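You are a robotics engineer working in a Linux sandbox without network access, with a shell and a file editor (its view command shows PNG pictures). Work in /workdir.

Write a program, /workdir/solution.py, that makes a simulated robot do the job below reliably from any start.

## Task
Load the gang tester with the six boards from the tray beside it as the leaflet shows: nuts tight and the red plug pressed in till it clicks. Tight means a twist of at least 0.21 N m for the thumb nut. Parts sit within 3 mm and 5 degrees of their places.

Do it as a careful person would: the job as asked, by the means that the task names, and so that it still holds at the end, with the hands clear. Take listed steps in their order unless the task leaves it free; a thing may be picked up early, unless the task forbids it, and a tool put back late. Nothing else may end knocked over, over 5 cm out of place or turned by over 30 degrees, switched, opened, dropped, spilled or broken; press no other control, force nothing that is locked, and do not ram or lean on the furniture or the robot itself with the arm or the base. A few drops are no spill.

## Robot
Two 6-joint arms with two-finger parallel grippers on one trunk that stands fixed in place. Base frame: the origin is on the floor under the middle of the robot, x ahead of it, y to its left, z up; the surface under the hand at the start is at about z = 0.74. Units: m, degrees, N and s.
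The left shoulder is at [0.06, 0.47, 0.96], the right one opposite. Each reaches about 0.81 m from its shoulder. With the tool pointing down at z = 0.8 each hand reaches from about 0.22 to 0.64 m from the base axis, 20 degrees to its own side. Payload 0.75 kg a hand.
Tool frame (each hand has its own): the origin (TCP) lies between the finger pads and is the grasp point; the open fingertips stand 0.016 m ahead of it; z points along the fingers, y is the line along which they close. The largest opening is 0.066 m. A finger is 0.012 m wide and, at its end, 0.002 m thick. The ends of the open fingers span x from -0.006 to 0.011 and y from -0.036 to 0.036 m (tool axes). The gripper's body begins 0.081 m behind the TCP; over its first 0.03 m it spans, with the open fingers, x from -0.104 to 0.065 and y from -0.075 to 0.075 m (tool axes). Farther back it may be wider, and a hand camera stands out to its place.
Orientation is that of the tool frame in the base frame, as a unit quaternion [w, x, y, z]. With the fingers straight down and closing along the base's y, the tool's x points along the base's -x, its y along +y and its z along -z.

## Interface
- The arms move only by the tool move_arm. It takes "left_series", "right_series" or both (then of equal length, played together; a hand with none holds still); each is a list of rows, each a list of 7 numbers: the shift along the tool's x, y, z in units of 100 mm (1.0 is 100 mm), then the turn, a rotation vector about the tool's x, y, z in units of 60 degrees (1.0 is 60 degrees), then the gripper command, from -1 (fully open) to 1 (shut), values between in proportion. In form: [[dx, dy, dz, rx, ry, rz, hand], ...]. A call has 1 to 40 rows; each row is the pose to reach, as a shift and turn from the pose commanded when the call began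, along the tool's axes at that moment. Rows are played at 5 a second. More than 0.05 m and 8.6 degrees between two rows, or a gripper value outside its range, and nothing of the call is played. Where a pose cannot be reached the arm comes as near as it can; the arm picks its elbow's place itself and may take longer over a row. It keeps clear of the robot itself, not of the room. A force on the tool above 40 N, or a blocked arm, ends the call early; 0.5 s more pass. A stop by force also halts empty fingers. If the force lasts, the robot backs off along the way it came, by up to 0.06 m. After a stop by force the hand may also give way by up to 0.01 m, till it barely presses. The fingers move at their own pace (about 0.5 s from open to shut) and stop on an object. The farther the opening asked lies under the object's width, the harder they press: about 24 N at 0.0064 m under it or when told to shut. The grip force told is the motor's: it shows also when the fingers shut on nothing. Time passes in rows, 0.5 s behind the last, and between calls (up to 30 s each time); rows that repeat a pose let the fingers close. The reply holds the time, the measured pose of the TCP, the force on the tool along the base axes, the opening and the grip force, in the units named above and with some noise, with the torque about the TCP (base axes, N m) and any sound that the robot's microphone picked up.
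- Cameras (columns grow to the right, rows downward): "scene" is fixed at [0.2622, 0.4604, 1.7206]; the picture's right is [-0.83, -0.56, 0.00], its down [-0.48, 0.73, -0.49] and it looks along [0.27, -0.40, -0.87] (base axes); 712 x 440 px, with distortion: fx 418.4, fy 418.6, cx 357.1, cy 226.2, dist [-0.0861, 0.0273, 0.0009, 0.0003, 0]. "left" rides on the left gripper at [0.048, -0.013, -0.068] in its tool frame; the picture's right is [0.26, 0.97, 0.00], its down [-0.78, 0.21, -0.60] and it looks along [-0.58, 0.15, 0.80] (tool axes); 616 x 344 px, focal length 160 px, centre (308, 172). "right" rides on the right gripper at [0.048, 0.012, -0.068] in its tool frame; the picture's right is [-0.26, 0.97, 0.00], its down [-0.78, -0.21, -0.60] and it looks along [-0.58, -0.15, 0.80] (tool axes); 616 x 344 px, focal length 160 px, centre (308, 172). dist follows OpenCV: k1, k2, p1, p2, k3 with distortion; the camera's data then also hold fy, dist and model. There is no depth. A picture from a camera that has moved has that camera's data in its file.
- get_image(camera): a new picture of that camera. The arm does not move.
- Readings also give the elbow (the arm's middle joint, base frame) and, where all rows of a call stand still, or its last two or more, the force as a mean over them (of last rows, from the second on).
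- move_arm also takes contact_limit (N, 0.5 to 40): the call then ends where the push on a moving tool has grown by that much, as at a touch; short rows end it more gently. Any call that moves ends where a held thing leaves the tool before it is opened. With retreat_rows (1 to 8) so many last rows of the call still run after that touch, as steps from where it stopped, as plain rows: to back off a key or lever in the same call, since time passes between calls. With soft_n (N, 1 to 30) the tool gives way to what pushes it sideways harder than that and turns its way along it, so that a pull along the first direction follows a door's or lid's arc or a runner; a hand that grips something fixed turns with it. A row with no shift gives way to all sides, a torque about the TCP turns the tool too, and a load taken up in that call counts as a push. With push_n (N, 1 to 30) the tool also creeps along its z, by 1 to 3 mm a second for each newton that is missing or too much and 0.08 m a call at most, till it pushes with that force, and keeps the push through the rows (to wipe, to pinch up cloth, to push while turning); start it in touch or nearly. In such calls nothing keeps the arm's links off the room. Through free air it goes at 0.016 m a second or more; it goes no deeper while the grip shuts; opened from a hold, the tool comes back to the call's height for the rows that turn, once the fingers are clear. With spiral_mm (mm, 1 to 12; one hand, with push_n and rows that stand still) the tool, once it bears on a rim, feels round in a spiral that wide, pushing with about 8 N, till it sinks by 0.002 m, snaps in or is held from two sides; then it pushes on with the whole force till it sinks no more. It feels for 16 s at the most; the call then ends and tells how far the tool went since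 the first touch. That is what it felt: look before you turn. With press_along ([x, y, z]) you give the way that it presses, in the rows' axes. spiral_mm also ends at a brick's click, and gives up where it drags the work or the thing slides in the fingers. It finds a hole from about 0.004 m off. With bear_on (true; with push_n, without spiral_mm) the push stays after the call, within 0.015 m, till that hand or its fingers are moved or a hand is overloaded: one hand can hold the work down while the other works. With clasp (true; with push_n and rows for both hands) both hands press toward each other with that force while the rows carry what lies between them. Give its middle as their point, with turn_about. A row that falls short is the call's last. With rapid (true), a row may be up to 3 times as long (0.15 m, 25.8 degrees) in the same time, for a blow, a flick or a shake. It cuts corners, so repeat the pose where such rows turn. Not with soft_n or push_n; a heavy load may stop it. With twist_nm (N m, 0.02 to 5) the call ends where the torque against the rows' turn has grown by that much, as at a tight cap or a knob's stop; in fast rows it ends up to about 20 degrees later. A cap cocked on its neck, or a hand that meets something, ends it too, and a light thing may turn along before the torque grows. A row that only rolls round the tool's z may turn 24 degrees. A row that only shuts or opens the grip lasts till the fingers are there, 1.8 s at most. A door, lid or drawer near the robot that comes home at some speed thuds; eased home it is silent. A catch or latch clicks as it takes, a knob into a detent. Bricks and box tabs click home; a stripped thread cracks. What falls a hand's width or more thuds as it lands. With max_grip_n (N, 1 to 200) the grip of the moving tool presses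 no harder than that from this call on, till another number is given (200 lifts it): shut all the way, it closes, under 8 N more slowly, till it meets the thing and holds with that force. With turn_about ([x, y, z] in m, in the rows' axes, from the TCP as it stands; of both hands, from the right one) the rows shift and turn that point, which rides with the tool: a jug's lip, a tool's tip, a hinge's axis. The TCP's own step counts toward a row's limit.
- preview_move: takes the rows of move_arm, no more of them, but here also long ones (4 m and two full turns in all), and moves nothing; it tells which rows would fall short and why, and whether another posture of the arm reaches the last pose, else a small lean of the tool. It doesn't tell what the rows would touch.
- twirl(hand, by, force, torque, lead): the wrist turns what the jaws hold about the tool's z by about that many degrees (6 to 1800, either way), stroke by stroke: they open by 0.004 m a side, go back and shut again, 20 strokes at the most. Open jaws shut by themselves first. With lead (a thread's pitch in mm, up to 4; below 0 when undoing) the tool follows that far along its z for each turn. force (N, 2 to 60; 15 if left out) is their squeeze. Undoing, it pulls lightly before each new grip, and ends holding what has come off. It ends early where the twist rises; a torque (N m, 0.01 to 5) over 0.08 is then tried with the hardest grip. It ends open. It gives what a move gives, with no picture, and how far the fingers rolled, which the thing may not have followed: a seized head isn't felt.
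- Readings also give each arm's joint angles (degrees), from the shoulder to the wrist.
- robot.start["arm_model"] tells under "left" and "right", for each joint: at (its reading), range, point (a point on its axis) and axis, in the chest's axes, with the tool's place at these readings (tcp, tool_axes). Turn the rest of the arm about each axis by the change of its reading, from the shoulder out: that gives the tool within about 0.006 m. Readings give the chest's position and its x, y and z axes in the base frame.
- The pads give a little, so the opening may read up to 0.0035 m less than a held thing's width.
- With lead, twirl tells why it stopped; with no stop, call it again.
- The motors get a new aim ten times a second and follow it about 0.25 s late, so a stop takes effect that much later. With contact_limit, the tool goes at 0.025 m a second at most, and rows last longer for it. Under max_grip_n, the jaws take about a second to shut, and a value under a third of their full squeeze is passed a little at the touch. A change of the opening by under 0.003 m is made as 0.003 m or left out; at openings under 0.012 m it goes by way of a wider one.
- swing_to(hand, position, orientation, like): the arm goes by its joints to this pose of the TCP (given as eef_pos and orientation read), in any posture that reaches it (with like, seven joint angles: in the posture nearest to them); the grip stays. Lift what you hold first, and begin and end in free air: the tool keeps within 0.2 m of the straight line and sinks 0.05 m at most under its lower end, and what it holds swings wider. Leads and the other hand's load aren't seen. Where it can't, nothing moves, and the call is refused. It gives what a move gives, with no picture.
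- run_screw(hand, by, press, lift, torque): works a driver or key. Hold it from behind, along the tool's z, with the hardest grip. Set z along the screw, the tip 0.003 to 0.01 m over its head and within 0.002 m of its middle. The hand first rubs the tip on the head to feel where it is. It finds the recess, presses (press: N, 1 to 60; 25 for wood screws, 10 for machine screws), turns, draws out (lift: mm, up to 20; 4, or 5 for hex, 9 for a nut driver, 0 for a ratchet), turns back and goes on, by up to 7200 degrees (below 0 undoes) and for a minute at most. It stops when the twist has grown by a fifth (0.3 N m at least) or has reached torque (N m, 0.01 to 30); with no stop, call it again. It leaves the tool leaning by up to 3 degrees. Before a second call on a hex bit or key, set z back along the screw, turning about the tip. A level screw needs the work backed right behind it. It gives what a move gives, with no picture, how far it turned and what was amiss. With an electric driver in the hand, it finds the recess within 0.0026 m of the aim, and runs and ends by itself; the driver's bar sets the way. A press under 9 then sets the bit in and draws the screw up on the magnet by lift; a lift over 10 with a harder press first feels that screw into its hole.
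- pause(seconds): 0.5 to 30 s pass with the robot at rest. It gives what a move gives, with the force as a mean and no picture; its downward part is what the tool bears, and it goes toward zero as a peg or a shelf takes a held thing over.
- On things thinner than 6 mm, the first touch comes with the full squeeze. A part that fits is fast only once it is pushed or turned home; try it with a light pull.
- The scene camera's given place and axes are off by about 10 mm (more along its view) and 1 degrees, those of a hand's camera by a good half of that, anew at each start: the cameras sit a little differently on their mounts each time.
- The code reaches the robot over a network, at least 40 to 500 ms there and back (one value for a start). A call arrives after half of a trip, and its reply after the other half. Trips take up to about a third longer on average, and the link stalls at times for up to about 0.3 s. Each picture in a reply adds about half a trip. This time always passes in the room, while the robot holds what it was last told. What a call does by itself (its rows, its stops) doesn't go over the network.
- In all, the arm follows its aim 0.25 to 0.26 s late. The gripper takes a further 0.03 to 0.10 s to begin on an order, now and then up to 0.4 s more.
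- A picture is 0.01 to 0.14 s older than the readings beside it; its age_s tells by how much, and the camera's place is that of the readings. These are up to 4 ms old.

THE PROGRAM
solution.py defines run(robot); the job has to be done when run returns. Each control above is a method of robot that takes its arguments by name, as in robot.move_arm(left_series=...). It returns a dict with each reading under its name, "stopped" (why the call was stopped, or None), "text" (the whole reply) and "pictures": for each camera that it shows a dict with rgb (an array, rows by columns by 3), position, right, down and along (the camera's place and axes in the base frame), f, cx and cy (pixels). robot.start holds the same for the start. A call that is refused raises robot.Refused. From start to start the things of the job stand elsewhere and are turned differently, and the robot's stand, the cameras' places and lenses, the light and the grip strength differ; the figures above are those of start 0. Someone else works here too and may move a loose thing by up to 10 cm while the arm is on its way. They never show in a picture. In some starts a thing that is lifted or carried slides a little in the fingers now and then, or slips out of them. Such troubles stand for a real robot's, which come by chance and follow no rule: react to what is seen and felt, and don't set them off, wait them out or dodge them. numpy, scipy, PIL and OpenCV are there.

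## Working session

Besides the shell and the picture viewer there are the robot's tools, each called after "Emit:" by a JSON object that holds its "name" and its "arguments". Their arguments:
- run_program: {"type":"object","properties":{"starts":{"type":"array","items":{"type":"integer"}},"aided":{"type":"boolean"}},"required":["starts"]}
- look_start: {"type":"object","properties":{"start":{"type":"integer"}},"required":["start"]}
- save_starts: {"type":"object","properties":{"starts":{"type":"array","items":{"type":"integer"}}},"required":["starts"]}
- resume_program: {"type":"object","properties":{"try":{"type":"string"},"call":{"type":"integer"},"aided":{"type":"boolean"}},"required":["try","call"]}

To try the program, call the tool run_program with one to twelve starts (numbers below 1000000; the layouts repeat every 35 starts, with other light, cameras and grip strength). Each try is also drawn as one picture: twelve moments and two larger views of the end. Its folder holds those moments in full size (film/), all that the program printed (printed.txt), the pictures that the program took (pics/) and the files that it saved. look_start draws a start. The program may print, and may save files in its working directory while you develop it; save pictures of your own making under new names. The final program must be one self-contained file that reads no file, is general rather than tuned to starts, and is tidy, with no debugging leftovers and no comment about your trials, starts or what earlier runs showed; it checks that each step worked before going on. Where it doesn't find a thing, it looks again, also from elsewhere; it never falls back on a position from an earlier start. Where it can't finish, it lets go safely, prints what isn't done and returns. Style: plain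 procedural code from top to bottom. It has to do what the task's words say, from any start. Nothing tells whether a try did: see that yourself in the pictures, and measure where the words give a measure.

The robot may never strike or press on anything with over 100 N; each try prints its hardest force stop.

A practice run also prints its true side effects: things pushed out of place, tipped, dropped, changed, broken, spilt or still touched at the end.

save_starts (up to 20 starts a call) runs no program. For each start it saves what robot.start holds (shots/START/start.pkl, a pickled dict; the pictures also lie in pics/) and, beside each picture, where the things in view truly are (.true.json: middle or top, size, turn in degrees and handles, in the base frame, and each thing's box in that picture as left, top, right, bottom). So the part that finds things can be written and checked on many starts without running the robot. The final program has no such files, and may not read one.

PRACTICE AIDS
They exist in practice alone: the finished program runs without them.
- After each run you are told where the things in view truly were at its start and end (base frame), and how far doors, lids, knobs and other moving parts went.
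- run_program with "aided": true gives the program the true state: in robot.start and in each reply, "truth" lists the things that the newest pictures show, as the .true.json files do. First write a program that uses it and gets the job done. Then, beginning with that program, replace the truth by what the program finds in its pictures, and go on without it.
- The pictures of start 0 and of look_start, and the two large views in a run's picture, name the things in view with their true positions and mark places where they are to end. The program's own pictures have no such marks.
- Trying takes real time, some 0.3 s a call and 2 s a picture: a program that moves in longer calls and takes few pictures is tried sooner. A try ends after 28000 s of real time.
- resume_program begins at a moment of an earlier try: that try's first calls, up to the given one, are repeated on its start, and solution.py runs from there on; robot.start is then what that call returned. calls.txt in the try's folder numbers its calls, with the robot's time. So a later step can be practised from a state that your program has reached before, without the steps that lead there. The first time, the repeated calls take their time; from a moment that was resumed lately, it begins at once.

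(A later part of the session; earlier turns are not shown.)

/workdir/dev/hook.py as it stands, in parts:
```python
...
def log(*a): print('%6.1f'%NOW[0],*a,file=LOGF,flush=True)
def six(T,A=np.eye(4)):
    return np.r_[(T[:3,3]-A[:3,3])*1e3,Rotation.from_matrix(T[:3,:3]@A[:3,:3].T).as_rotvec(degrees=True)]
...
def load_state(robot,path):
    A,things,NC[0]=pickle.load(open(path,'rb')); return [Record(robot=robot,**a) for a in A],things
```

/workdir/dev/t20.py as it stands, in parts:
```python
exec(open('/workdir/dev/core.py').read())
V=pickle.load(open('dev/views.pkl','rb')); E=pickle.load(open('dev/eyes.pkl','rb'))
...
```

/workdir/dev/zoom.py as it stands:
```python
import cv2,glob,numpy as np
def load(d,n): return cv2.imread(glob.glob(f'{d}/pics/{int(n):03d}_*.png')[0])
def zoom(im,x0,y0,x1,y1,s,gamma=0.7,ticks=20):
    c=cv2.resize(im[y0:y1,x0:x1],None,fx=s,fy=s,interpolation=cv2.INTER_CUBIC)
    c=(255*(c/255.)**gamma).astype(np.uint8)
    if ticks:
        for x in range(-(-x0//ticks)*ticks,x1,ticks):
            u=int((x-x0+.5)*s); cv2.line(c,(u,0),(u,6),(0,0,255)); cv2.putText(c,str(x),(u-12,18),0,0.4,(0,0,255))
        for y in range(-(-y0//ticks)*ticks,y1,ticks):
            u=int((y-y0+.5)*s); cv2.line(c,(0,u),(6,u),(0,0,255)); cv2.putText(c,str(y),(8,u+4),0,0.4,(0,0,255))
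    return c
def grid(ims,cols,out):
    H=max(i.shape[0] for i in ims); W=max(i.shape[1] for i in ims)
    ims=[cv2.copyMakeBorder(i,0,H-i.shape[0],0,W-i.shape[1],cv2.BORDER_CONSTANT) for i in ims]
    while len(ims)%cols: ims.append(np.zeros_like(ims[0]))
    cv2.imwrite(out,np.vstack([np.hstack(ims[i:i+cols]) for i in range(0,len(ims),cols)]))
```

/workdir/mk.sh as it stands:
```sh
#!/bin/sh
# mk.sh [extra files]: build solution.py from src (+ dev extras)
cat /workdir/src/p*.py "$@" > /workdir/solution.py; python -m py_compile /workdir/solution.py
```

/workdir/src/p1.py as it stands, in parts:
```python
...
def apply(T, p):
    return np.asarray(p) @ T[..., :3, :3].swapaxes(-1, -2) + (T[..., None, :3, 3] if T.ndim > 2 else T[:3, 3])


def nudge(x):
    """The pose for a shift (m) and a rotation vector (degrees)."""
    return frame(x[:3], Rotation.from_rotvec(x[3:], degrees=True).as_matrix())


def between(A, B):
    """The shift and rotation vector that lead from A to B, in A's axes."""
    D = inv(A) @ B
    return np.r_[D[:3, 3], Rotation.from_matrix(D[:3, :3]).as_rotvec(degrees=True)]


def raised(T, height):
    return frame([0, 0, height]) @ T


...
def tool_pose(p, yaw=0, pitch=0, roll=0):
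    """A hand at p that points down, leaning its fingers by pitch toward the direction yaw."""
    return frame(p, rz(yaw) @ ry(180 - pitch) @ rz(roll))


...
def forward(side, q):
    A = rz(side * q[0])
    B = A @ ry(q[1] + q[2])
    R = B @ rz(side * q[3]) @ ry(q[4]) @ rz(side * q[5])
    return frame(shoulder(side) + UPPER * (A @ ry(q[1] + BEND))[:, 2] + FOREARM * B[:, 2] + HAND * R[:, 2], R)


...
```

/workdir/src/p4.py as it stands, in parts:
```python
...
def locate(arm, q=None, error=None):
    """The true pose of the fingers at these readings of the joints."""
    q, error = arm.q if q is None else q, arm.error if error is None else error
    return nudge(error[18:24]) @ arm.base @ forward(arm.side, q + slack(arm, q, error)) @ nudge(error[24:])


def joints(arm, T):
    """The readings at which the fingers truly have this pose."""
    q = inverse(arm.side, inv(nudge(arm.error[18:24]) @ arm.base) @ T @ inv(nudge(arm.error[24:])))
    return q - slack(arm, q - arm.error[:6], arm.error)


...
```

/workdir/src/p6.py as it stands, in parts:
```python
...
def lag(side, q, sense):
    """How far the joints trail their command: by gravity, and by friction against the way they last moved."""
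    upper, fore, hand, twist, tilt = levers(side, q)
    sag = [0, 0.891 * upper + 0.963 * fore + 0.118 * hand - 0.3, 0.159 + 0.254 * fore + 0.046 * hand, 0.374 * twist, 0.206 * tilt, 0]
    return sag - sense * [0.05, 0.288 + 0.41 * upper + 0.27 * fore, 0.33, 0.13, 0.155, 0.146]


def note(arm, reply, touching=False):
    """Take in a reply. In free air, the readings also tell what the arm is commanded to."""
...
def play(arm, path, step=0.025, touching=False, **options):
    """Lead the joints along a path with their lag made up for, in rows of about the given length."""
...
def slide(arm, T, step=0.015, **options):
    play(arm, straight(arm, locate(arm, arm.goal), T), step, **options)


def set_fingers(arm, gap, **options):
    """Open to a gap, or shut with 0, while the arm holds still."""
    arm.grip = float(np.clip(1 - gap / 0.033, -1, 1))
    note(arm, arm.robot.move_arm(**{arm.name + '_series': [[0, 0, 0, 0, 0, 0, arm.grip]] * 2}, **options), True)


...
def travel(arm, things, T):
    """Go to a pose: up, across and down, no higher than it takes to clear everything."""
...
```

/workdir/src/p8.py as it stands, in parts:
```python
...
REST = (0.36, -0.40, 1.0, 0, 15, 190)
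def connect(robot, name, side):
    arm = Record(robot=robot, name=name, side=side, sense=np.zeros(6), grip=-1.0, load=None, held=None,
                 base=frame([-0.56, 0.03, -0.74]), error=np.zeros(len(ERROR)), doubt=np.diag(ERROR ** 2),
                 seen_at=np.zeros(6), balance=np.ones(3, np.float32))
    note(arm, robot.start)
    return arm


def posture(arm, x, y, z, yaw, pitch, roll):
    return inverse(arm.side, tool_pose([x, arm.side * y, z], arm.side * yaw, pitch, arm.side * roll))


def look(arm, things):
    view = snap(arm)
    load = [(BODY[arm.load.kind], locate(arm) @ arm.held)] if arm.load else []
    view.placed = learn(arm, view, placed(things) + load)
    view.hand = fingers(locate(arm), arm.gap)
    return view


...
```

```bash
cd /workdir; cat > dev/sl.sh <<'EOF'
#!/bin/sh
# compact log view: sl.sh run from to
sed -n "$2,$3p" /workdir/runs/$1*/log.txt | sed -e 's/  */ /g' -e 's/\[ /[/g' -e 's/ \]/]/g' -e 's/\. / /g' -e 's/\.\]/]/g' | cut -c1-${4:-170}
EOF
chmod +x dev/sl.sh; dev/sl.sh 011_start2 5 85
```

```text
 106.0 travel l [-171.8 303 87] err [-1.8 0.2 -1.7 0.1 0.3 -0] q [49 16 132 -77 34 -51] cpu 0.1
 106.0 look 1 call 25 True [0.7 -0.4 0 0 -0.3 0.5]
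 106.0 update board 6 [([-1.2, -0.1, -0.9, -0]), ([-0.7, -0.2, -0.8, -0.5])] cpu 3.5
 112.9 slide l by [-0 0.1 -21.3] err [-1.3 -0 -0.3 0.2 -0.1 -0.3] F [0.8 -1.2 2.1] 
 112.9 look 2 call 27 True [0.2 -0.1 0.1 0 -0.1 -0.1]
 112.9 update board 6 [([-0.2, -0.1, -0.1, 0]), ([0 , -0.1, -0.2, -0])] cpu 5.3
 119.7 slide l by [0.9 0 -9.9] err [-0.6 1.2 -0.3 0 0.1 0.1] F [-3.7 3.5 3.5] 
 120.7 slide l by [0.6 -1.2 -7.7] err [0.4 0.4 -0.1 -0 0 0.2] F [-2.9 2.2 3.7] 
 122.0 fingers 0 ->54.9 moved [0.5 -0.6 -0.2 -0.1 -0.1 -0.3] F [-4.7 2.3 4.5]
 123.7 slide l by [0 0 30] err [0 -1.3 1.2 -0.2 0.2 -0.2] F [2.5 -2.6 -5.8] 
 130.8 travel l [52.6 82 97.2] err [0.3 -0.6 2.2 -0.1 0 0.2] q [45 66 31 -33 57 -120] cpu 2.1
 130.8 look 3 call 33 True [0.4 1.3 -0.2 0.2 0 -0]
 130.8 load share 0.85/428 change [0.5 0.2 -0.7 -0.1 -0.3 -0.1] at [67.3 82.9 88.9 -0 -0.2 0.1]
 132.9 slide l by [-1.2 -0.9 -15.3] err [1 2 -1.8 0.2 0 0.4] F [-5.5 6.7 1.5] 
 132.9 look 4 call 35 True [0.3 -0.1 0.2 0 -0 0.1]
 132.9 load share 0.80/411 change [-0 -0 -0 -0 -0.2 0] at [67.2 84 71.9 0.2 -0.2 0.5]
 134.6 slide l by [-1.2 -1.9 -6.3] err [-0.8 0.8 -3.5 0.3 -0.1 -0.4] F [-9.1 11 2.9] 
 134.6 look 5 call 37 True [-0.1 -0.2 0 0 0 -0]
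 134.6 load share 0.72/447 change [-0.1 0.1 0.4 -0.2 0.8 -0.3] at [65 82.7 62.4 0.1 0.7 -0.7]
 136.2 slide l by [0.9 -0.8 -1.1] err [2.7 -0.8 5.7 -0.7 -0.7 0.3] F [0.7 -1.1 1.2] 
 137.5 slide l by [-2.7 0.8 -9.7] err [-0.4 0.3 -0.7 0.3 0.3 -0.4] F [-4.6 3.8 1.6] 
 138.5 slide l by [0.4 -0.3 -3.3] err [0.5 -0.7 2 -0.2 -0.1 0.1] F [3.9 -3.9 3.3] touch
 139.6 slide l by [-0.5 0.7 -6] err [0.6 -0.9 5.7 -0.2 -0.4 0.1] F [1.9 -5.1 8.6] touch
 139.6 look 6 call 42 True [-0 0.1 0.1 0 -0.1 -0]
 141.6 fingers 0.066 ->65.8 moved [-1 0.5 -5.1 0.3 0.3 -0] F [5.3 -5.1 3.8]
 143.3 slide l by [0 0 35] err [-0.4 1.1 0.4 0.2 0.3 0.1] F [3.1 -2.1 -3.5] 
 143.3 look 7 call 45 True [-0.1 -0.1 -0.3 0 0 -0]
 143.3 RESULT 0.85/396 [0.4 -0.7 0.2 0.3 0.6 0.1]
 143.3 CARRY board l c3.8 p-30 0.43727459900000554
 154.9 travel l [-47.2 327.9 87.8] err [-0.2 -2.8 -0.4 -0.5 -0.5 -0.1] q [17 54 53 12 99 30] cpu 0.3
 154.9 look 8 call 48 False [0 0 0 0 0 0]
 154.9 update board 6 [([2 , -0 , -1.8, -0]), ([1.2, 0.4, -1.6, -0.1])] cpu 3.7
 160.1 slide l by [2.2 2.7 -23.4] err [-0.5 0.3 -0.7 0.1 0.5 -0.1] F [-12.1 2.9 2.3] 
 160.1 look 9 call 50 False [0 0 0 0 0 0]
 160.1 update board 6 [([-0.3, -0.2, -0.3, -0]), ([-0.3, -0.4, 0.4, -0])] cpu 3.3
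 165.0 slide l by [0.2 -0.5 -9.6] err [1.4 0.4 1.4 -0 -0.3 0.1] F [3.6 -0.6 2.6] 
 166.1 slide l by [-1.4 -0.4 -9.4] err [-0.6 0.8 0.6 -0.2 0.3 -0.2] F [-10.3 3 7.1] 
 167.4 fingers 0 ->54.9 moved [-0.1 -0.3 -0.1 0.1 0 0.1] F [-3.1 1.9 7.2]
 169.1 slide l by [0 0 30] err [-0.2 -0.1 -2.7 0.4 -0.1 0.2] F [3.6 -1.1 -4.5] 
 180.8 travel l [-76.6 0 98.9] err [-0.4 -0.5 0.3 -0.4 -0 0] q [58 63 32 -28 68 -112] cpu 1.0
 180.8 look 10 call 57 True [-0.3 -0.2 -0.4 0.1 0.1 -0]
 180.8 load share 0.76/490 change [0 -0.2 -0.4 -0 0.1 0.2] at [-66.8 -0.6 86.9 0.1 -0.5 -179.8]
 182.8 slide l by [0.8 0.6 -13.4] err [-0.2 0.3 -3.4 0.7 0.2 0.2] F [-7.5 12.5 0.8] 
 182.8 look 11 call 59 True [0.1 -0 -0 -0 0 0]
 182.8 load share 0.67/454 change [0 -0 0.2 0.1 -0.1 0.3] at [-66.2 0.5 70.2 -0.5 1 -179.5]
 184.8 slide l by [0.1 -0.3 -4.8] err [-0.4 -1.8 4.3 -0.1 0.1 -0.1] F [10.4 -17.3 -4.1] 
 184.8 look 12 call 61 True [0.1 -0 -0 -0 -0 -0]
 184.8 load share 0.76/473 change [-0 -0.1 0 -0.2 -0 -0.3] at [-66.2 -1.8 69.8 0.1 -0.1 179.5]
 186.7 slide l by [0.2 1.7 -8.3] err [0.6 -0.5 -0.2 -0.2 -0.2 -0.2] F [-1.3 1.1 2.9] 
 187.8 slide l by [-0.6 0.5 -3.8] err [0.1 0.2 0.3 0 -0.1 -0.3] F [-7.4 12.2 0.9] 
 188.9 slide l by [-0.1 -0.2 -4.3] err [0.9 0.3 2.3 0 -0.3 0.3] F [-8.5 13.8 3] touch
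 189.9 slide l by [-0.9 -0.3 -6.3] err [1.1 -0.7 6.3 -0.2 -0.5 0.1] F [-5.6 8 5.4] touch
 189.9 look 13 call 66 True [-0.1 -0 0 -0 0.1 -0]
 191.7 fingers 0.066 ->65.8 moved [0.3 -1.1 -3.7 -0.5 -0.1 -0.1] F [4.1 -6.5 1.8]
 193.5 slide l by [0 0 35] err [0.6 0.2 4.5 -0.6 -0.4 0.3] F [10.6 -17.7 -1.3] 
 193.5 look 14 call 69 True [0.1 0.3 0 0.1 -0 0]
 193.5 RESULT 0.92/480 [1.3 -0.7 0.8 0.4 -1.9 0.2]
 193.5 CARRY board l c3.8 p0 0.5218669619999972
 205.0 travel l [-65.7 398.2 86.5] err [-0.8 0.2 -0.1 0.4 0.3 0.1] q [14 28 96 -3 55 29] cpu 0.6
 205.0 look 15 call 72 False [0 0 0 0 0 0]
 205.0 update board 6 [([-1.8, 0.5, -0.6, -0.1]), ([-1.7, -0.3, -0.3, -0.1])] cpu 4.7
 211.2 slide l by [-1 0.2 -22.5] err [0.8 0.7 -1 -0 -0.1 -0.3] F [0.8 -0.3 2.3] 
 211.2 look 16 call 74 False [0 0 0 0 0 0]
 211.2 update board 6 [([0.5, -0.1, -0.3, 0]), ([0.6, -0.2, -0.2, 0.1])] cpu 3.2
 215.7 slide l by [-0.3 -0.8 -9.4] err [-0.5 0.4 -0.5 -0 0.1 0.1] F [1 -1.3 2.9] 
 216.8 slide l by [0.5 -0.4 -7.5] err [-0.4 -2.3 0.8 -0.1 0 -0.1] F [0.7 -1.6 4.2] 
 218.5 fingers 0 ->54.9 moved [-0 0 -0.4 0.2 -0.2 0.1] F [2.9 -1 9.7]
 220.2 slide l by [0 0 30] err [-2.1 1.2 -2 0 0.3 0.4] F [0.7 -0.2 -4.8] 
 231.1 travel l [-70.2 82 98.9] err [2.4 0.2 4.5 -0.5 -0.8 0] q [45 64 26 -2 89 -132] cpu 1.2
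 231.1 look 17 call 81 True [-0.6 -0.3 0.6 0 0 -0.1]
 231.1 load share 0.82/478 change [-0 -0.2 -0.4 0 1 -0.1] at [-64 82 92.2 -2.9 0.8 179.9]
 233.3 slide l by [-1.6 -0.1 -18.6] err [-2 1.4 -7.4 0.6 0.4 -0.2] F [-2.5 3.4 1.1] 
 233.3 look 18 call 83 True [-0 -0 -0 -0.1 0 0.1]
 233.3 load share 0.84/515 change [0.1 -0 -0.1 -0.1 0 -0.1] at [-68.2 83.5 66 0.6 -1 179.7]
 235.0 slide l by [2.1 -1.4 -0.6] err [-0.6 0.7 -7.1 0 0.4 -0] F [9.6 -8.7 1.3] 
 235.0 look 19 call 85 True [0.1 0 0 -0 -0.1 0]
 235.0 load share 0.76/515 change [-0 0 0 0 -0.1 0.2] at [-66.6 82.7 58.4 -0.6 0 -179.8]
 237.2 slide l by [0.5 -0.7 3.1] err [1 0.4 8.6 0.1 -0.6 0.3] F [-0.7 1 -3.5] 
 238.7 slide l by [-1 -0.4 -12.6] err [-0.4 -0.1 -1.4 0 0.2 -0.1] F [-10.5 10.4 0.5] 
 239.9 slide l by [0.4 0.1 -2.6] err [2.4 -2.4 9.3 -0.8 -0.3 0.1] F [7.2 -6.2 -1.6] touch
 241.2 slide l by [-2.4 2.4 -13.3] err [2.5 -2 10.2 -0.7 -0.8 -0.5] F [6 -5 12] touch
```

```bash
cd /workdir; cat > dev/ex7.py <<'EOF'
def run(robot):
    left,right=connect(robot,'left',-1),connect(robot,'right',1); play(left,[posture(left,*REST)])
    arm=right; rng=np.random.default_rng(1); OUT=[]
    def sync(c):
        T=forward(1,c); r=robot.swing_to(hand='right',position=T[:3,3].tolist(),orientation=np.roll(Rotation.from_matrix(T[:3,:3]).as_quat(),1).tolist(),like=np.insert(c,2,0).tolist()); arm.aim=T
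    def go(cs,tag,**info):
        aims=[forward(1,c) for c in cs]
        r=robot.move_arm(right_series=[[*(between(arm.aim,a)/[.1,.1,.1,60,60,60]).tolist(),-1] for a in aims]); arm.aim=aims[-1]
        note(arm,r,True); OUT.append(dict(tag=tag,cs=cs,q=arm.q,qr=np.delete(r['right_joint angles'],2),F=arm.force,Tq=arm.torque,t=r['t'],**info))
    for q0 in ([45,60,26,-2,89,-132],[42,58,34,-30,58,-120]):
        q0=np.array(q0,float); sync(q0)
        for rep in range(5):
            for size,n in((1,1),(2,1),(2,3),(1,4),(3,2)):
                q=q0+rng.uniform(-.3,.3,6); s=rng.choice([-1,1],6).astype(float); s[1]=1
                amp=size*np.array([.4,.5,.8,1,1,1])
                back=q-s*amp; a=back-lag(1,back,-s); b=back-lag(1,back,s); c=q-lag(1,q,s)
                go([a,a]+[b+(c-b)*(k+1)/n for k in range(n)]+[c],'runup',size=size,n=n,s=s,want=q)
            for k in range(3):
                c=c+[0,.4,0,0,0,0]; go([c,c],'shoulder')
            for k in range(4):
                c=c+s*[.04,0,.1,.1,.1,.1]; go([c,c],'creep',s=s)
            go([c-[0,2,0,0,0,0]],'up')
    pickle.dump(OUT,open('out.pkl','wb'))
EOF
./mk.sh dev/hook.py dev/ex7.py
```

```text
(no output)
```

Emit:
{"name": "run_program", "arguments": {"starts": [3], "aided": true}}

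```text
start 3: the program crashed; ended at 19 s after 7 calls; force stops 0; side effects: none; picture: runs/012_start3/film.png
truly, at the start (base frame, m): untested board middle [0.536, 0.375, 0.777], turned -104.0 degrees; probe head middle [0.368, -0.149, 0.751], turned -109.0 degrees; untested board middle [0.517, 0.303, 0.777], turned -104.0 degrees; probe head middle [0.458, -0.275, 0.751], turned -107.0 degrees; untested board middle [0.499, 0.232, 0.777], turned -104.0 degrees; probe head middle [0.397, -0.385, 0.751], turned -119.0 degrees; untested board middle [0.435, 0.401, 0.777], turned -104.0 degrees; probe head middle [0.535, -0.27, 0.751], turned -96.0 degrees; untested board middle [0.417, 0.329, 0.777], turned -104.0 degrees; probe head middle [0.5, -0.353, 0.751], turned -61.0 degrees; untested board middle [0.398, 0.258, 0.777], turned -104.0 degrees; probe head middle [0.503, -0.436, 0.751], turned -93.0 degrees; clamp bar middle [0.658, -0.265, 0.746], turned -97.0 degrees; clamp bar middle [0.643, -0.328, 0.746], turned -87.0 degrees; clamp bar middle [0.705, -0.379, 0.746], turned -85.0 degrees; thumb nut middle [0.576, -0.434, 0.747], turned -96.0 degrees
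truly, at the end (base frame, m): untested board middle [0.536, 0.375, 0.777], turned -104.0 degrees; probe head middle [0.368, -0.149, 0.751], turned -109.0 degrees; untested board middle [0.517, 0.303, 0.777], turned -104.0 degrees; probe head middle [0.458, -0.275, 0.751], turned -107.0 degrees; untested board middle [0.499, 0.232, 0.777], turned -104.0 degrees; probe head middle [0.397, -0.385, 0.751], turned -119.0 degrees; untested board middle [0.435, 0.401, 0.777], turned -104.0 degrees; probe head middle [0.535, -0.27, 0.751], turned -96.0 degrees; untested board middle [0.417, 0.329, 0.777], turned -104.0 degrees; probe head middle [0.5, -0.353, 0.751], turned -61.0 degrees; untested board middle [0.398, 0.258, 0.777], turned -104.0 degrees; probe head middle [0.503, -0.436, 0.751], turned -93.0 degrees; clamp bar middle [0.658, -0.265, 0.746], turned -97.0 degrees; clamp bar middle [0.643, -0.328, 0.746], turned -87.0 degrees; clamp bar middle [0.705, -0.379, 0.746], turned -85.0 degrees; thumb nut middle [0.576, -0.434, 0.747], turned -96.0 degrees
Traceback (most recent call last):
  File "solution.py", line 911, in run
    go([a,a]+[b+(c-b)*(k+1)/n for k in range(n)]+[c],'runup',size=size,n=n,s=s,want=q)
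    ~~^^^^^^^^^^^^^^^^^^^^^^^^^^^^^^^^^^^^^^^^^^^^^^^^^^^^^^^^^^^^^^^^^^^^^^^^^^^^^^^^
  File "solution.py", line 902, in go
    r=robot.move_arm(right_series=[[*(between(arm.aim,a)/[.1,.1,.1,60,60,60]).tolist(),-1] for a in aims]); arm.aim=aims[-1]
Refused: row 1 steps farther than a row can; nothing moved
```

```bash
cd /workdir; python - <<'EOF'
s=open('dev/ex7.py').read()
s=s.replace("go([a,a]+[b+","go([(a+q)/2,a,a]+[b+").replace("amp=size*np.array([.4,.5,.8,1,1,1])","amp=size*np.array([.4,.3,.7,1,1,1])").replace("go([c-[0,2,0,0,0,0]],'up')","go([c-[0,1.5,0,0,0,0],q0],'up')")
s=s.replace("        aims=[forward(1,c) for c in cs]\n","""        aims=[]; last=arm.aim
        for c in cs:
            A=forward(1,c); d=between(last,A)
            if np.linalg.norm(d[:3])>.048 or np.linalg.norm(d[3:])>8.4: aims.append(last@nudge(d/2))
            aims.append(A); last=A
""")
open('dev/ex7.py','w').write(s)
EOF
./mk.sh dev/hook.py dev/ex7.py
```

```text
(no output)
```

Emit:
{"name": "run_program", "arguments": {"starts": [3], "aided": true}}

```text
start 3: the program ran to its end; ended at 207 s after 133 calls; force stops 0; side effects: none; picture: runs/013_start3/film.png
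truly, at the start (base frame, m): untested board middle [0.536, 0.375, 0.777], turned -104.0 degrees; probe head middle [0.368, -0.149, 0.751], turned -109.0 degrees; untested board middle [0.517, 0.303, 0.777], turned -104.0 degrees; probe head middle [0.458, -0.275, 0.751], turned -107.0 degrees; untested board middle [0.499, 0.232, 0.777], turned -104.0 degrees; probe head middle [0.397, -0.385, 0.751], turned -119.0 degrees; untested board middle [0.435, 0.401, 0.777], turned -104.0 degrees; probe head middle [0.535, -0.27, 0.751], turned -96.0 degrees; untested board middle [0.417, 0.329, 0.777], turned -104.0 degrees; probe head middle [0.5, -0.353, 0.751], turned -61.0 degrees; untested board middle [0.398, 0.258, 0.777], turned -104.0 degrees; probe head middle [0.503, -0.436, 0.751], turned -93.0 degrees; clamp bar middle [0.658, -0.265, 0.746], turned -97.0 degrees; clamp bar middle [0.643, -0.328, 0.746], turned -87.0 degrees; clamp bar middle [0.705, -0.379, 0.746], turned -85.0 degrees; thumb nut middle [0.576, -0.434, 0.747], turned -96.0 degrees
truly, at the end (base frame, m): untested board middle [0.536, 0.375, 0.777], turned -104.0 degrees; probe head middle [0.368, -0.149, 0.751], turned -109.0 degrees; untested board middle [0.517, 0.303, 0.777], turned -104.0 degrees; probe head middle [0.458, -0.275, 0.751], turned -107.0 degrees; untested board middle [0.499, 0.232, 0.777], turned -104.0 degrees; probe head middle [0.397, -0.385, 0.751], turned -119.0 degrees; untested board middle [0.435, 0.401, 0.777], turned -104.0 degrees; probe head middle [0.535, -0.27, 0.751], turned -96.0 degrees; untested board middle [0.417, 0.329, 0.777], turned -104.0 degrees; probe head middle [0.5, -0.353, 0.751], turned -61.0 degrees; untested board middle [0.398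, 0.258, 0.777], turned -104.0 degrees; probe head middle [0.503, -0.436, 0.751], turned -93.0 degrees; clamp bar middle [0.658, -0.265, 0.746], turned -97.0 degrees; clamp bar middle [0.643, -0.328, 0.746], turned -87.0 degrees; clamp bar middle [0.705, -0.379, 0.746], turned -85.0 degrees; thumb nut middle [0.576, -0.434, 0.747], turned -96.0 degrees
```

```bash
cd /workdir; cat > dev/t21.py <<'EOF'
exec(open('/workdir/dev/core.py').read())
O=pickle.load(open('runs/013_start3/out.pkl','rb'))
print('q vs read',np.std([o['q']-o['qr'] for o in O],0),np.mean([o['q']-o['qr'] for o in O],0))
for half in(O[:len(O)//2],O[len(O)//2:]):
    R=[o for o in half if o['tag']=='runup']
    for key in sorted({(o['size'],o['n']) for o in R}):
        r=[o for o in R if (o['size'],o['n'])==key]; e=np.array([(o['q']-o['want']) for o in r]); s=np.array([o['s'] for o in r])
        print(key,'overshoot',(e*s).mean(0),'rms',np.sqrt((e**2).mean(0)),'pos',np.sqrt(np.mean([((forward(1,o['q'])-forward(1,o['want']))[:3,3]*1e3)**2 for o in r],0)))
    e=np.array([o['q']-o['want'] for o in R]); s=np.array([o['s'] for o in R]); print('mean',e.mean(0),'over',(e*s).mean(0))
    for a,b in zip(half,half[1:]):
        if b['tag'] in('shoulder','creep') and half.index(a) if False else False: pass
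    for i,(a,b) in enumerate(zip(half[:27],half[1:28])):
        if b['tag'] in('shoulder','creep'): print('  ',b['tag'],(b['q']-a['q'])*b.get('s',1))
EOF
python dev/t21.py
```

```text
q vs read [0.04 0.11 0.22 0.06 0.15 0.07] [-0.01 -0.1   0.12  0.04 -0.    0.03]
(1, 1) overshoot [-0.17 -0.34 -0.09  0.02 -0.37 -0.02] rms [0.18 0.7  1.53 0.16 0.8  0.14] pos [1.44 1.9  3.97]
(1, 4) overshoot [-0.05  0.25  0.46  0.13 -0.04 -0.12] rms [0.07 0.56 1.01 0.16 0.51 0.2 ] pos [0.57 1.06 1.13]
(2, 1) overshoot [ 0.05  0.03  0.31 -0.08  0.27  0.05] rms [0.1  0.82 2.1  0.17 1.14 0.18] pos [0.74 1.69 5.55]
(2, 3) overshoot [-0.1   0.03 -0.61  0.05 -0.13  0.06] rms [0.11 0.69 1.72 0.16 0.95 0.1 ] pos [1.58 1.33 6.16]
(3, 2) overshoot [-0.03  0.12  0.66 -0.02  0.37 -0.11] rms [0.14 0.48 1.08 0.12 0.55 0.23] pos [1.45 1.17 4.23]
mean [-0.01  0.02  0.41  0.04 -0.19 -0.02] over [-0.06  0.02  0.15  0.02  0.02 -0.03]
   shoulder [ 0.02 -0.31  1.24 -0.01 -1.08  0.17]
   shoulder [ 0.01  1.61 -1.9  -0.13  1.59 -0.03]
   shoulder [ 0.03 -0.46  2.01 -0.08 -1.47 -0.03]
   creep [ 0.02  0.06 -0.43  0.09 -0.46  0.42]
   creep [-0.  0.  0. -0. -0.  0.]
   creep [-0.01  0.05 -0.07  0.   -0.03  0.01]
   creep [ 0.03  0.04  0.43 -0.08  0.4  -0.01]
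   shoulder [-0.03 -0.21  1.75 -0.07 -1.3   0.02]
   shoulder [-0.01 -0.05  0.12  0.16 -0.07 -0.01]
   shoulder [ 0.03  0.71 -0.63 -0.06  0.65  0.02]
   creep [0.   0.31 0.57 0.08 0.35 0.01]
   creep [ 0.    0.05 -0.15 -0.   -0.04 -0.  ]
   creep [-0.01  0.74  1.89  0.06  1.22  0.49]
   creep [ 0.01  0.06  0.12 -0.    0.06  0.01]
(1, 1) overshoot [-0.    0.08 -0.26 -0.08 -0.18 -0.08] rms [0.08 0.41 0.64 0.23 0.43 0.3 ] pos [0.65 0.77 2.27]
(1, 4) overshoot [-0.08 -0.05 -0.26  0.14  0.09  0.14] rms [0.09 0.14 0.33 0.2  0.14 0.23] pos [0.64 1.17 0.62]
(2, 1) overshoot [ 0.02  0.2  -0.22  0.05 -0.21 -0.09] rms [0.11 0.26 0.36 0.21 0.31 0.26] pos [0.65 0.54 1.84]
(2, 3) overshoot [-0.06  0.1   0.37  0.03 -0.06 -0.  ] rms [0.09 0.35 0.8  0.12 0.45 0.27] pos [0.69 0.96 2.09]
(3, 2) overshoot [ 0.09 -0.05 -0.31  0.12  0.24  0.2 ] rms [0.17 0.53 1.1  0.19 0.56 0.37] pos [1.17 1.57 1.48]
mean [ 0.01  0.06 -0.03 -0.04  0.04 -0.02] over [-0.01  0.06 -0.13  0.05 -0.02  0.03]
   shoulder [-0.01 -0.12  1.85 -0.12 -0.4   0.4 ]
   shoulder [ 0.01  0.3  -0.07 -0.11 -0.22  0.17]
   shoulder [ 0.02  0.25  0.39 -0.26  0.04  0.11]
   creep [ 0.01  0.19 -0.35 -0.02  0.16 -0.06]
   creep [-0.02 -0.12  0.26  0.71  0.11  0.76]
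   creep [-0.01  0.04  0.2   0.1  -0.03  0.1 ]
   creep [ 0.07  0.05  0.27 -0.22  0.06 -0.44]
   shoulder [-0.03  0.69 -0.66 -0.    0.69 -0.35]
   shoulder [-0.    0.05  0.4  -0.14 -0.47  0.42]
   shoulder [ 0.05  0.33 -0.29 -0.08  0.12 -0.2 ]
   creep [-0.04  0.06 -0.19 -0.13 -0.09  0.24]
   creep [0.03 0.13 0.23 0.05 0.19 0.04]
   creep [0.16 0.77 1.48 0.18 0.98 0.37]
   creep [ 0.    0.   -0.01  0.01 -0.01 -0.01]
```

```bash
cd /workdir; head -c 600 runs/013_start3/calls.txt; cat > dev/t22.py <<'EOF'
exec(open('/workdir/dev/core.py').read())
O=pickle.load(open('runs/013_start3/out.pkl','rb'))
def jac(q):
    T=forward(1,q); return np.array([np.r_[(forward(1,q+d)-T)[:3,3],Rotation.from_matrix(forward(1,q+d)[:3,:3]@T[:3,:3].T).as_rotvec()]/np.radians(1e-3) for d in np.eye(6)*1e-3]).T
tau=np.array([jac(o['q']).T@np.r_[o['F'],o['Tq']] for o in O]); d=np.array([o['cs'][-1]+lag(1,o['q'],np.zeros(6))-o['qr'] for o in O])
K=[]
for j in range(6):
    k=np.polyfit(tau[66:,j],d[66:,j],1); K.append(k); print(j,k,np.std(d[:,j]-np.polyval(k,tau[:,j])),tau[:,j].std())
for o,t in list(zip(O,tau))[:24]:
    print(o['tag'][:5],'c',o['cs'][-1],'q',o['qr'],'tau',t)
EOF
python dev/t22.py
```

```text
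1 7.9 s move_arm
2 11.2 s swing_to
3 12.9 s move_arm
4 14.7 s move_arm
5 16.8 s move_arm
6 19.2 s move_arm
7 21.1 s move_arm
8 22.3 s move_arm
9 23.4 s move_arm
10 24.5 s move_arm
11 25.7 s move_arm
12 26.9 s move_arm
13 28.0 s move_arm
14 29.1 s move_arm
15 30.2 s move_arm
16 32.0 s move_arm
17 33.7 s move_arm
18 35.9 s move_arm
19 38.5 s move_arm
20 40.4 s move_arm
21 41.6 s move_arm
22 42.7 s move_arm
23 43.9 s move_arm
24 45.0 s move_arm
25 46.3 s move_arm
26 47.4 s move_arm
27 48.8 s move_arm
28 50.2 s move_arm
29 52.0 s move_arm
30 53.7 s move_arm
31 55.8 s move_arm
32 58.1 s move_arm
330 [-0.03  0.01] 0.13787604382077787 0.636087435057368
1 [-0.09  0.91] 0.5001883592602979 1.2707375850262443
2 [-0.03 -0.13] 0.9800063651347761 1.7326040348629739
3 [-0.4   0.07] 0.1837605662364599 0.11457773856876176
4 [-0.06  0.17] 0.5307329353286057 1.5632125199405256
5 [-1.45 -0.07] 0.2592444473359912 0.030152973349235137
runup c [  44.96   59.7    25.04   -1.87   89.02 -131.9 ] q [  45.3   60.2   26.3   -2.    88.4 -132. ] tau [ 0.31  2.01  3.09  0.16  2.94 -0.02]
runup c [  44.67   59.58   25.94   -2.25   89.   -132.26] q [  44.6   59.3   28.6   -2.1   87.7 -132.2] tau [-0.55  0.41  0.84 -0.11  0.87 -0.  ]
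runup c [  44.87   59.29   25.4    -2.02   88.82 -131.57] q [  44.7   59.4   27.2   -2.2   88.3 -131.7] tau [ 0.1   1.55  2.56 -0.02  2.54 -0.07]
runup c [  44.82   59.23   25.54   -1.87   88.91 -131.78] q [  44.9   59.6   26.5   -1.9   88.5 -131.9] tau [-0.18  0.64  1.3  -0.12  1.34 -0.01]
runup c [  44.67   59.45   25.89   -2.41   88.91 -131.64] q [  44.6   59.8   26.7   -2.2   88.6 -132. ] tau [-0.22 -0.03  0.73 -0.02  1.07 -0.02]
shoul c [  44.67   59.85   25.89   -2.41   88.91 -131.64] q [  44.6   59.8   27.4   -2.2   87.9 -132. ] tau [ 0.19 -1.82 -1.18  0.09 -0.31  0.01]
shoul c [  44.67   60.25   25.89   -2.41   88.91 -131.64] q [  44.6   61.    26.2   -2.3   89.  -132. ] tau [-0.66  1.33  2.71 -0.24  2.9   0.  ]
shoul c [  44.67   60.65   25.89   -2.41   88.91 -131.64] q [  44.6   60.9   27.5   -2.4   88.1 -131.9] tau [-0.52 -2.14 -2.21 -0.16 -1.53 -0.01]
creep c [  44.63   60.65   25.99   -2.51   88.81 -131.54] q [  44.6   61.1   27.    -2.5   88.6 -131.6] tau [-0.12  1.92  3.04  0.04  2.86 -0.02]
creep c [  44.59   60.65   26.09   -2.61   88.71 -131.44] q [  44.6   61.1   27.    -2.5   88.5 -131.6] tau [-0.35  0.02  0.62 -0.06  0.9  -0.04]
creep c [  44.55   60.65   26.19   -2.71   88.61 -131.34] q [  44.6   61.1   27.    -2.5   88.6 -131.6] tau [-0.52  0.5   1.61 -0.06  1.92  0.02]
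creep c [  44.51   60.65   26.29   -2.81   88.51 -131.24] q [  44.6   61.1   27.5   -2.5   88.1 -131.6] tau [-0.24 -1.13 -1.37 -0.06 -1.06  0.01]
up c [  45.   60.   26.   -2.   89. -132.] q [  44.9   60.9   28.1   -2.2   88.1 -131.8] tau [-0.73  0.72 -0.06 -0.3  -0.59  0.03]
runup c [  45.06   59.44   26.07   -2.36   89.33 -131.74] q [  44.8   59.1   28.4   -2.2   88.4 -131.9] tau [ 0.03 -1.91 -1.93  0.06 -1.27 -0.  ]
runup c [  44.86   59.18   26.13   -1.92   89.36 -131.87] q [  44.7   58.8   28.1   -1.7   88.3 -132.2] tau [-0.37  0.27  0.77 -0.08  0.82 -0.01]
runup c [  45.18   59.63   25.78   -2.32   88.91 -131.96] q [  45.1   60.2   25.8   -2.2   89.  -131.8] tau [ 0.74 -1.55 -0.75  0.26  0.08 -0.01]
runup c [  45.29   59.38   25.31   -2.17   88.93 -131.6 ] q [  45.2   60.9   24.7   -2.2   89.5 -131.9] tau [-0.36 -0.23  0.12 -0.18  0.36 -0.04]
runup c [  44.8    59.59   25.08   -1.94   88.87 -131.95] q [  44.8   60.4   25.6   -2.    88.8 -131.8] tau [-0.18  0.98  1.98  0.04  2.15  0.01]
shoul c [  44.8    59.99   25.08   -1.94   88.87 -131.95] q [  44.8   60.3   27.1   -2.1   87.6 -131.8] tau [-0.35 -0.03 -0.04 -0.06 -0.06  0.06]
shoul c [  44.8    60.39   25.08   -1.94   88.87 -131.95] q [  44.8   60.3   27.1   -1.9   87.7 -131.8] tau [-0.29  0.1   0.59 -0.15  0.73 -0.  ]
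shoul c [  44.8    60.79   25.08   -1.94   88.87 -131.95] q [  44.8   61.1   26.4   -1.9   88.3 -131.8] tau [ 0.16  1.61  2.74  0.02  2.73 -0.02]
creep c [  44.76   60.79   24.98   -2.04   88.97 -132.05] q [  44.8   61.5   25.6   -2.    88.8 -131.8] tau [-0.06  1.32  2.71  0.08  2.91  0.02]
creep c [  44.72   60.79   24.88   -2.14   89.07 -132.15] q [  44.8   61.5   25.9   -2.    88.7 -131.8] tau [-0.13  1.48  1.86  0.02  1.56 -0.02]
creep c [  44.68   60.79   24.78   -2.24   89.17 -132.25] q [  44.8   62.1   24.2   -2.1   89.8 -132.3] tau [0.1  1.51 2.48 0.08 2.53 0.01]
```

```bash
cd /workdir; grep STATE runs/011_start2/log.txt; cat > dev/ex8.py <<'EOF'
def run(robot):
    (left,right),things=load_state(robot,'/workdir/runs/011_start2/state_a.pkl'); note(left,robot.start); note(right,robot.start)
    play(left,[posture(left,*REST)])
    arm=right; rng=np.random.default_rng(1); OUT=[]
    def go(c,tag,**info):
        T=forward(1,c)
        try: r=robot.swing_to(hand='right',position=T[:3,3].tolist(),orientation=np.roll(Rotation.from_matrix(T[:3,:3]).as_quat(),1).tolist(),like=np.insert(c,2,0).tolist())
        except robot.Refused as e: log('refused',tag,e); return
        arm.aim=T; note(arm,r,True); OUT.append(dict(tag=tag,cs=[c],q=arm.q,qr=np.delete(r['right_joint angles'],2),F=arm.force,Tq=arm.torque,t=r['t'],**info)); return r
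    for q0 in ([45,57,26,-2,89,-132],[42,58,34,-30,58,-120]):
        q0=np.array(q0,float); r=go(q0,'sync'); log(r and r['text'])
        for rep in range(3):
            for size in(1,2):
                q=q0+rng.uniform(-.3,.3,6); s=rng.choice([-1,1],6).astype(float); s[1]=1
                back=q-s*size*np.array([.4,.3,.7,1,1,1]); c=q-lag(1,q,s)
                go(back-lag(1,back,-s),'back'); go(c,'runup',size=size,n=1,s=s,want=q)
            for k in range(3):
                c=c+[0,.4,0,0,0,0]; go(c,'shoulder')
            for k in range(4):
                c=c+s*[.04,0,.1,.1,.1,.1]; go(c,'creep',s=s)
            go(q0,'up')
    pickle.dump(OUT,open('out.pkl','wb'))
    note(arm,dict(robot.pause(seconds=.5)))
    for pitch,roll in((0,180),(35,180),(35,0)):
        T=tool_pose([-.23,.0,.05],0,pitch,roll); travel(arm,things,T); set_fingers(arm,.03); v=look(arm,things)
        for z in(.03,.022,.018,.014,.01,.006,.002):
            T[2,3]=z; q=joints(arm,T); s=np.sign(q-joints(arm,raised(T,.004)))
            r=go(q-lag(1,q,s),'down'); A=locate(arm); log(pitch,roll,z,r and r['t'],six(A,T),'tips',apply(A,[[-.006,0,.016],[0,0,.016],[.006,0,.016],[.011,0,.016]])[:,2]*1e3,arm.force,r and r['stopped'])
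        arm.goal=arm.q; slide(arm,raised(locate(arm),.06))
EOF
./mk.sh dev/hook.py dev/ex8.py
```

```text
  84.5 STATE a call 23
```

Emit:
{"name": "resume_program", "arguments": {"try": "runs/011_start2", "call": 23, "aided": true}}

```text
start 2: the program ran to its end; ended at 200 s after 110 calls; force stops 1, the hardest at 40 N; side effects: none; picture: runs/014_start2/film.png
truly, at the start (base frame, m): untested board middle [0.487, 0.367, 0.777], turned -79.0 degrees; probe head middle [0.405, -0.249, 0.751], turned -87.0 degrees; untested board middle [0.502, 0.295, 0.777], turned -79.0 degrees; probe head middle [0.368, -0.319, 0.751], turned -91.0 degrees; untested board middle [0.516, 0.223, 0.777], turned -79.0 degrees; probe head middle [0.47, -0.399, 0.751], turned -87.0 degrees; untested board middle [0.385, 0.347, 0.777], turned -79.0 degrees; probe head middle [0.527, -0.266, 0.751], turned -100.0 degrees; untested board middle [0.4, 0.275, 0.777], turned -79.0 degrees; probe head middle [0.55, -0.344, 0.751], turned -86.0 degrees; untested board middle [0.414, 0.203, 0.777], turned -79.0 degrees; probe head middle [0.542, -0.413, 0.751], turned -93.0 degrees; clamp bar middle [0.694, -0.263, 0.746], turned -106.0 degrees; clamp bar middle [0.665, -0.324, 0.746], turned -98.0 degrees; clamp bar middle [0.697, -0.378, 0.746], turned -97.0 degrees; thumb nut middle [0.611, -0.395, 0.747], turned -97.0 degrees
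truly, at the end (base frame, m): untested board middle [0.487, 0.367, 0.777], turned -79.0 degrees; probe head middle [0.405, -0.249, 0.751], turned -87.0 degrees; untested board middle [0.502, 0.295, 0.777], turned -79.0 degrees; probe head middle [0.368, -0.319, 0.751], turned -91.0 degrees; untested board middle [0.516, 0.223, 0.777], turned -79.0 degrees; probe head middle [0.47, -0.399, 0.751], turned -87.0 degrees; untested board middle [0.385, 0.347, 0.777], turned -79.0 degrees; probe head middle [0.527, -0.266, 0.751], turned -100.0 degrees; untested board middle [0.4, 0.275, 0.777], turned -79.0 degrees; probe head middle [0.55, -0.344, 0.751], turned -86.0 degrees; untested board middle [0.414, 0.203, 0.777], turned -79.0 degrees; probe head middle [0.542, -0.413, 0.751], turned -93.0 degrees; clamp bar middle [0.694, -0.263, 0.746], turned -106.0 degrees; clamp bar middle [0.665, -0.324, 0.746], turned -98.0 degrees; clamp bar middle [0.697, -0.378, 0.746], turned -97.0 degrees; thumb nut middle [0.611, -0.395, 0.747], turned -97.0 degrees
```

```bash
cd /workdir; sed -i 's/013_start3/014_start2/; s/half\[:27\],half\[1:28\]/half[:13],half[1:14]/' dev/t21.py; python dev/t21.py; dev/sl.sh 014 1 70 230; python -c "
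import pickle,numpy as np
O=pickle.load(open('runs/014_start2/out.pkl','rb')); print(np.diff([o['t'] for o in O]).round(1)[:20])"
```

```text
q vs read [0.03 0.12 0.24 0.06 0.16 0.07] [-0.01 -0.09  0.12  0.04  0.02  0.03]
(1, 1) overshoot [-0.04 -0.22 -0.13 -0.07  0.08 -0.14] rms [0.04 0.25 0.39 0.08 0.23 0.16] pos [0.54 0.57 1.72]
(2, 1) overshoot [ 0.   -0.51  0.33  0.02 -0.17 -0.17] rms [0.05 0.58 1.35 0.07 0.86 0.22] pos [0.45 0.4  2.25]
mean [-0.01 -0.36  0.83  0.04 -0.53 -0.03] over [-0.02 -0.36  0.1  -0.02 -0.04 -0.15]
   shoulder [-0.03  1.48 -2.05 -0.02  1.45 -0.64]
   shoulder [-0.05  0.3   1.37  0.1  -1.1   0.01]
   shoulder [ 0.04  0.12  0.94 -0.07 -0.49 -0.05]
   creep [ 0.11  0.08 -1.32 -0.08 -1.    0.04]
   creep [-0.01 -0.09  0.55  0.33  0.62 -0.03]
   creep [ 0.01 -0.05  0.12 -0.    0.07  0.  ]
   creep [ 0.01  0.05 -0.09 -0.   -0.05  0.01]
(1, 1) overshoot [-0.06 -0.07 -0.3  -0.22  0.17  0.02] rms [0.07 0.15 0.33 0.26 0.2  0.21] pos [0.65 1.06 0.8 ]
(2, 1) overshoot [ 0.03 -0.05  0.08 -0.13 -0.06 -0.03] rms [0.06 0.19 0.38 0.16 0.34 0.15] pos [0.29 0.43 1.67]
mean [-0.02 -0.06 -0.04 -0.08  0.11  0.11] over [-0.01 -0.06 -0.11 -0.18  0.06 -0.  ]
   shoulder [ 0.05  0.4   0.78 -0.36 -0.78  0.18]
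   shoulder [ 0.02  0.61 -0.2  -0.11  0.54 -0.14]
   shoulder [-0.01  0.17  0.49  0.38 -0.66 -0.52]
   creep [-0.   -0.11  0.34  0.07  0.19 -0.13]
   creep [ 0.    0.14 -0.32  0.06 -0.3   0.23]
   creep [-0.01  0.04 -0.06 -0.01 -0.01  0.02]
   creep [-0.02  0.22 -0.5  -0.22 -0.34  0.51]
 0.0 t: 89.3
left_eef_pos: [0.3584, 0.3995, 1.001]
left_orientation: [0.013, 0.988, 0.085, 0.13]
left_ft_force: [2.8, -0.7, -0.4]
left_torque: [-0.01, -0.22, -0.01]
left_finger_gap: 0.066
left_grasp_force: 0.1
left_joint angles: [15.8, -17.8, 0.0, 121.3, -4.4, 62.1, -152.8]
left_elbow: [0.0259, 0.4801, 1.264]
right_eef_pos: [0.495, -0.0459, 0.9025]
right_orientation: [-0.031, 0.998, -0.027, 0.054]
right_ft_force: [-10.1, -10.3, -2.0]
right_torque: [0.07, -0.15, -0.01]
right_finger_gap: 0.066
right_grasp_force: 0.1
right_joint angles: [45.0, 57.6, 0.0, 26.7, -2.1, 88.9, -132.1]
right_elbow: [0.2619, -0.269, 1.0709]
chest position: [-0.0, -0.0001, 0.9599]
chest axes: [[1.0, 0.0, 0.0], [0.0, 1.0, 0.0], [0.0, 0.0, 1.0]]
 0.0 t: 122.5
left_eef_pos: [0.3573, 0.4001, 1.0009]
left_orientation: [0.013, 0.988, 0.086, 0.129]
left_ft_force: [1.1, -0.7, -0.6]
left_torque: [0.03, -0.03, -0.02]
left_finger_gap: 0.066
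left_grasp_force: 0.2
left_joint angles: [15.7, -18.1, 0.0, 121.5, -4.3, 62.2, -152.8]
left_elbow: [0.025, 0.4798, 1.264]
right_eef_pos: [0.6246, -0.0748, 0.8899]
right_orientation: [-0.031, 0.938, -0.069, 0.338]
right_ft_force: [6.6, 5.6, 0.2]
right_torque: [-0.02, 0.12, -0.05]
right_finger_gap: 0.066
right_grasp_force: 0.0
right_joint angles: [42.0, 59.1, 0.0, 34.5, -29.7, 57.8, -120.1]
right_elbow: [0.274, -0.277, 1.0632]
chest position: [-0.0, -0.0001, 0.9599]
chest axes: [[1.0, 0.0, 0.0], [0.0, 1.0, 0.0], [0.0, 0.0, 1.0]]
 0.0 travel r [-230 0 50] err [1.4 0.3 -4.9 -0.1 -0.3 -0] q [59 44 76 -1 58 -121] cpu 0.5
 0.0 fingers 0.03 ->30.0 moved [-0 -0.2 -0.3 0 0.1 0] F [0 -0.8 2.1]
 0.0 look 1 call 23 False [0 0 0 0 0 0]
 0.0 0 180 0.03 163.3 [0.4 -0.1 1.2 -0 -0 -0] tips [15.2 15.2 15.2 15.2] [-0.3 1.7 2.5] None
 0.0 0 180 0.022 164.2 [0.1 -0.1 0.8 -0 0.1 -0] tips [6.8 6.8 6.8 6.8] [0.4 1.2 2.5] None
 0.0 0 180 0.018 165.1 [0.5 0 -0.1 -0 -0 -0.1] tips [1.9 1.9 1.9 1.9] [-2.9 -3.1 2.1] None
 0.0 0 180 0.014 166.0 [0.7 0.9 2.9 0.3 -0.2 -0.1] tips [0.8 0.9 0.9 0.9] [-4.2 -6.4 5.2] None
 0.0 0 180 0.01 166.9 [0.8 1.2 6.8 0.3 -0.2 -0.1] tips [0.7 0.8 0.8 0.8] [-7 -9.3 13.7] None
 0.0 0 180 0.006 167.8 [0.6 1.4 10.6 0.4 -0.2 -0.1] tips [0.5 0.6 0.6 0.6] [-6.7 -10.6 19.5] None
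 0.0 0 180 0.002 168.7 [0.7 1.6 14.5 0.6 -0.2 -0.1] tips [0.5 0.5 0.6 0.6] [-10 -14.6 25.8] None
 0.0 slide r by [0 0 60] err [-1 -0.1 -1.1 0 -0.1 0.1] F [0.5 -0.8 -4.4] 
 0.0 travel r [-230 0 50] err [1.6 1.2 18.6 0.1 0.8 -0.1] q [71 38 91 -46 47 -79] cpu 0.1
 0.0 fingers 0.03 ->30.0 moved [-0.1 -0.2 -0.2 -0.1 0 -0] F [0.5 2.7 2.1]
 0.0 look 2 call 23 False [0 0 0 0 0 0]
 0.0 refused down it found no way there; nothing moved
 0.0 35 180 0.03 None [1.5 1 38.4 -0 0.8 -0.2] tips [51.8 55.1 58.5 61.3] [0.5 2.7 2.1] None
 0.0 refused down it found no way there; nothing moved
 0.0 35 180 0.022 None [1.5 1 46.4 -0 0.8 -0.2] tips [51.8 55.1 58.5 61.3] [0.5 2.7 2.1] None
 0.0 refused down it found no way there; nothing moved
 0.0 35 180 0.018 None [1.5 1 50.4 -0 0.8 -0.2] tips [51.8 55.1 58.5 61.3] [0.5 2.7 2.1] None
 0.0 refused down it found no way there; nothing moved
 0.0 35 180 0.014 None [1.5 1 54.4 -0 0.8 -0.2] tips [51.8 55.1 58.5 61.3] [0.5 2.7 2.1] None
 0.0 refused down it found no way there; nothing moved
 0.0 35 180 0.01 None [1.5 1 58.4 -0 0.8 -0.2] tips [51.8 55.1 58.5 61.3] [0.5 2.7 2.1] None
 0.0 refused down it found no way there; nothing moved
 0.0 35 180 0.006 None [1.5 1 62.4 -0 0.8 -0.2] tips [51.8 55.1 58.5 61.3] [0.5 2.7 2.1] None
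 0.0 refused down it found no way there; nothing moved
 0.0 35 180 0.002 None [1.5 1 66.4 -0 0.8 -0.2] tips [51.8 55.1 58.5 61.3] [0.5 2.7 2.1] None
 0.0 slide r by [0 0 60] err [-0.6 -1.6 1.3 -0.1 -0.2 0.2] F [0.1 0.1 -4.3] 
 0.0 travel r [-230 0 50] err [-0.7 0.6 0.1 0 0.1 -0.3] q [72 40 91 -49 47 105] cpu 0.3
 0.0 fingers 0.03 ->30.0 moved [-0 -0.2 -0.2 -0.1 0 -0] F [0.5 0 3.3]
 0.0 look 3 call 23 False [0 0 0 0 0 0]
[1.  0.8 0.9 1.2 0.8 0.9 0.8 0.9 0.9 0.8 0.9 0.8 1.  0.8 1.  0.9 0.8 0.9
 0.9 0.8]
```

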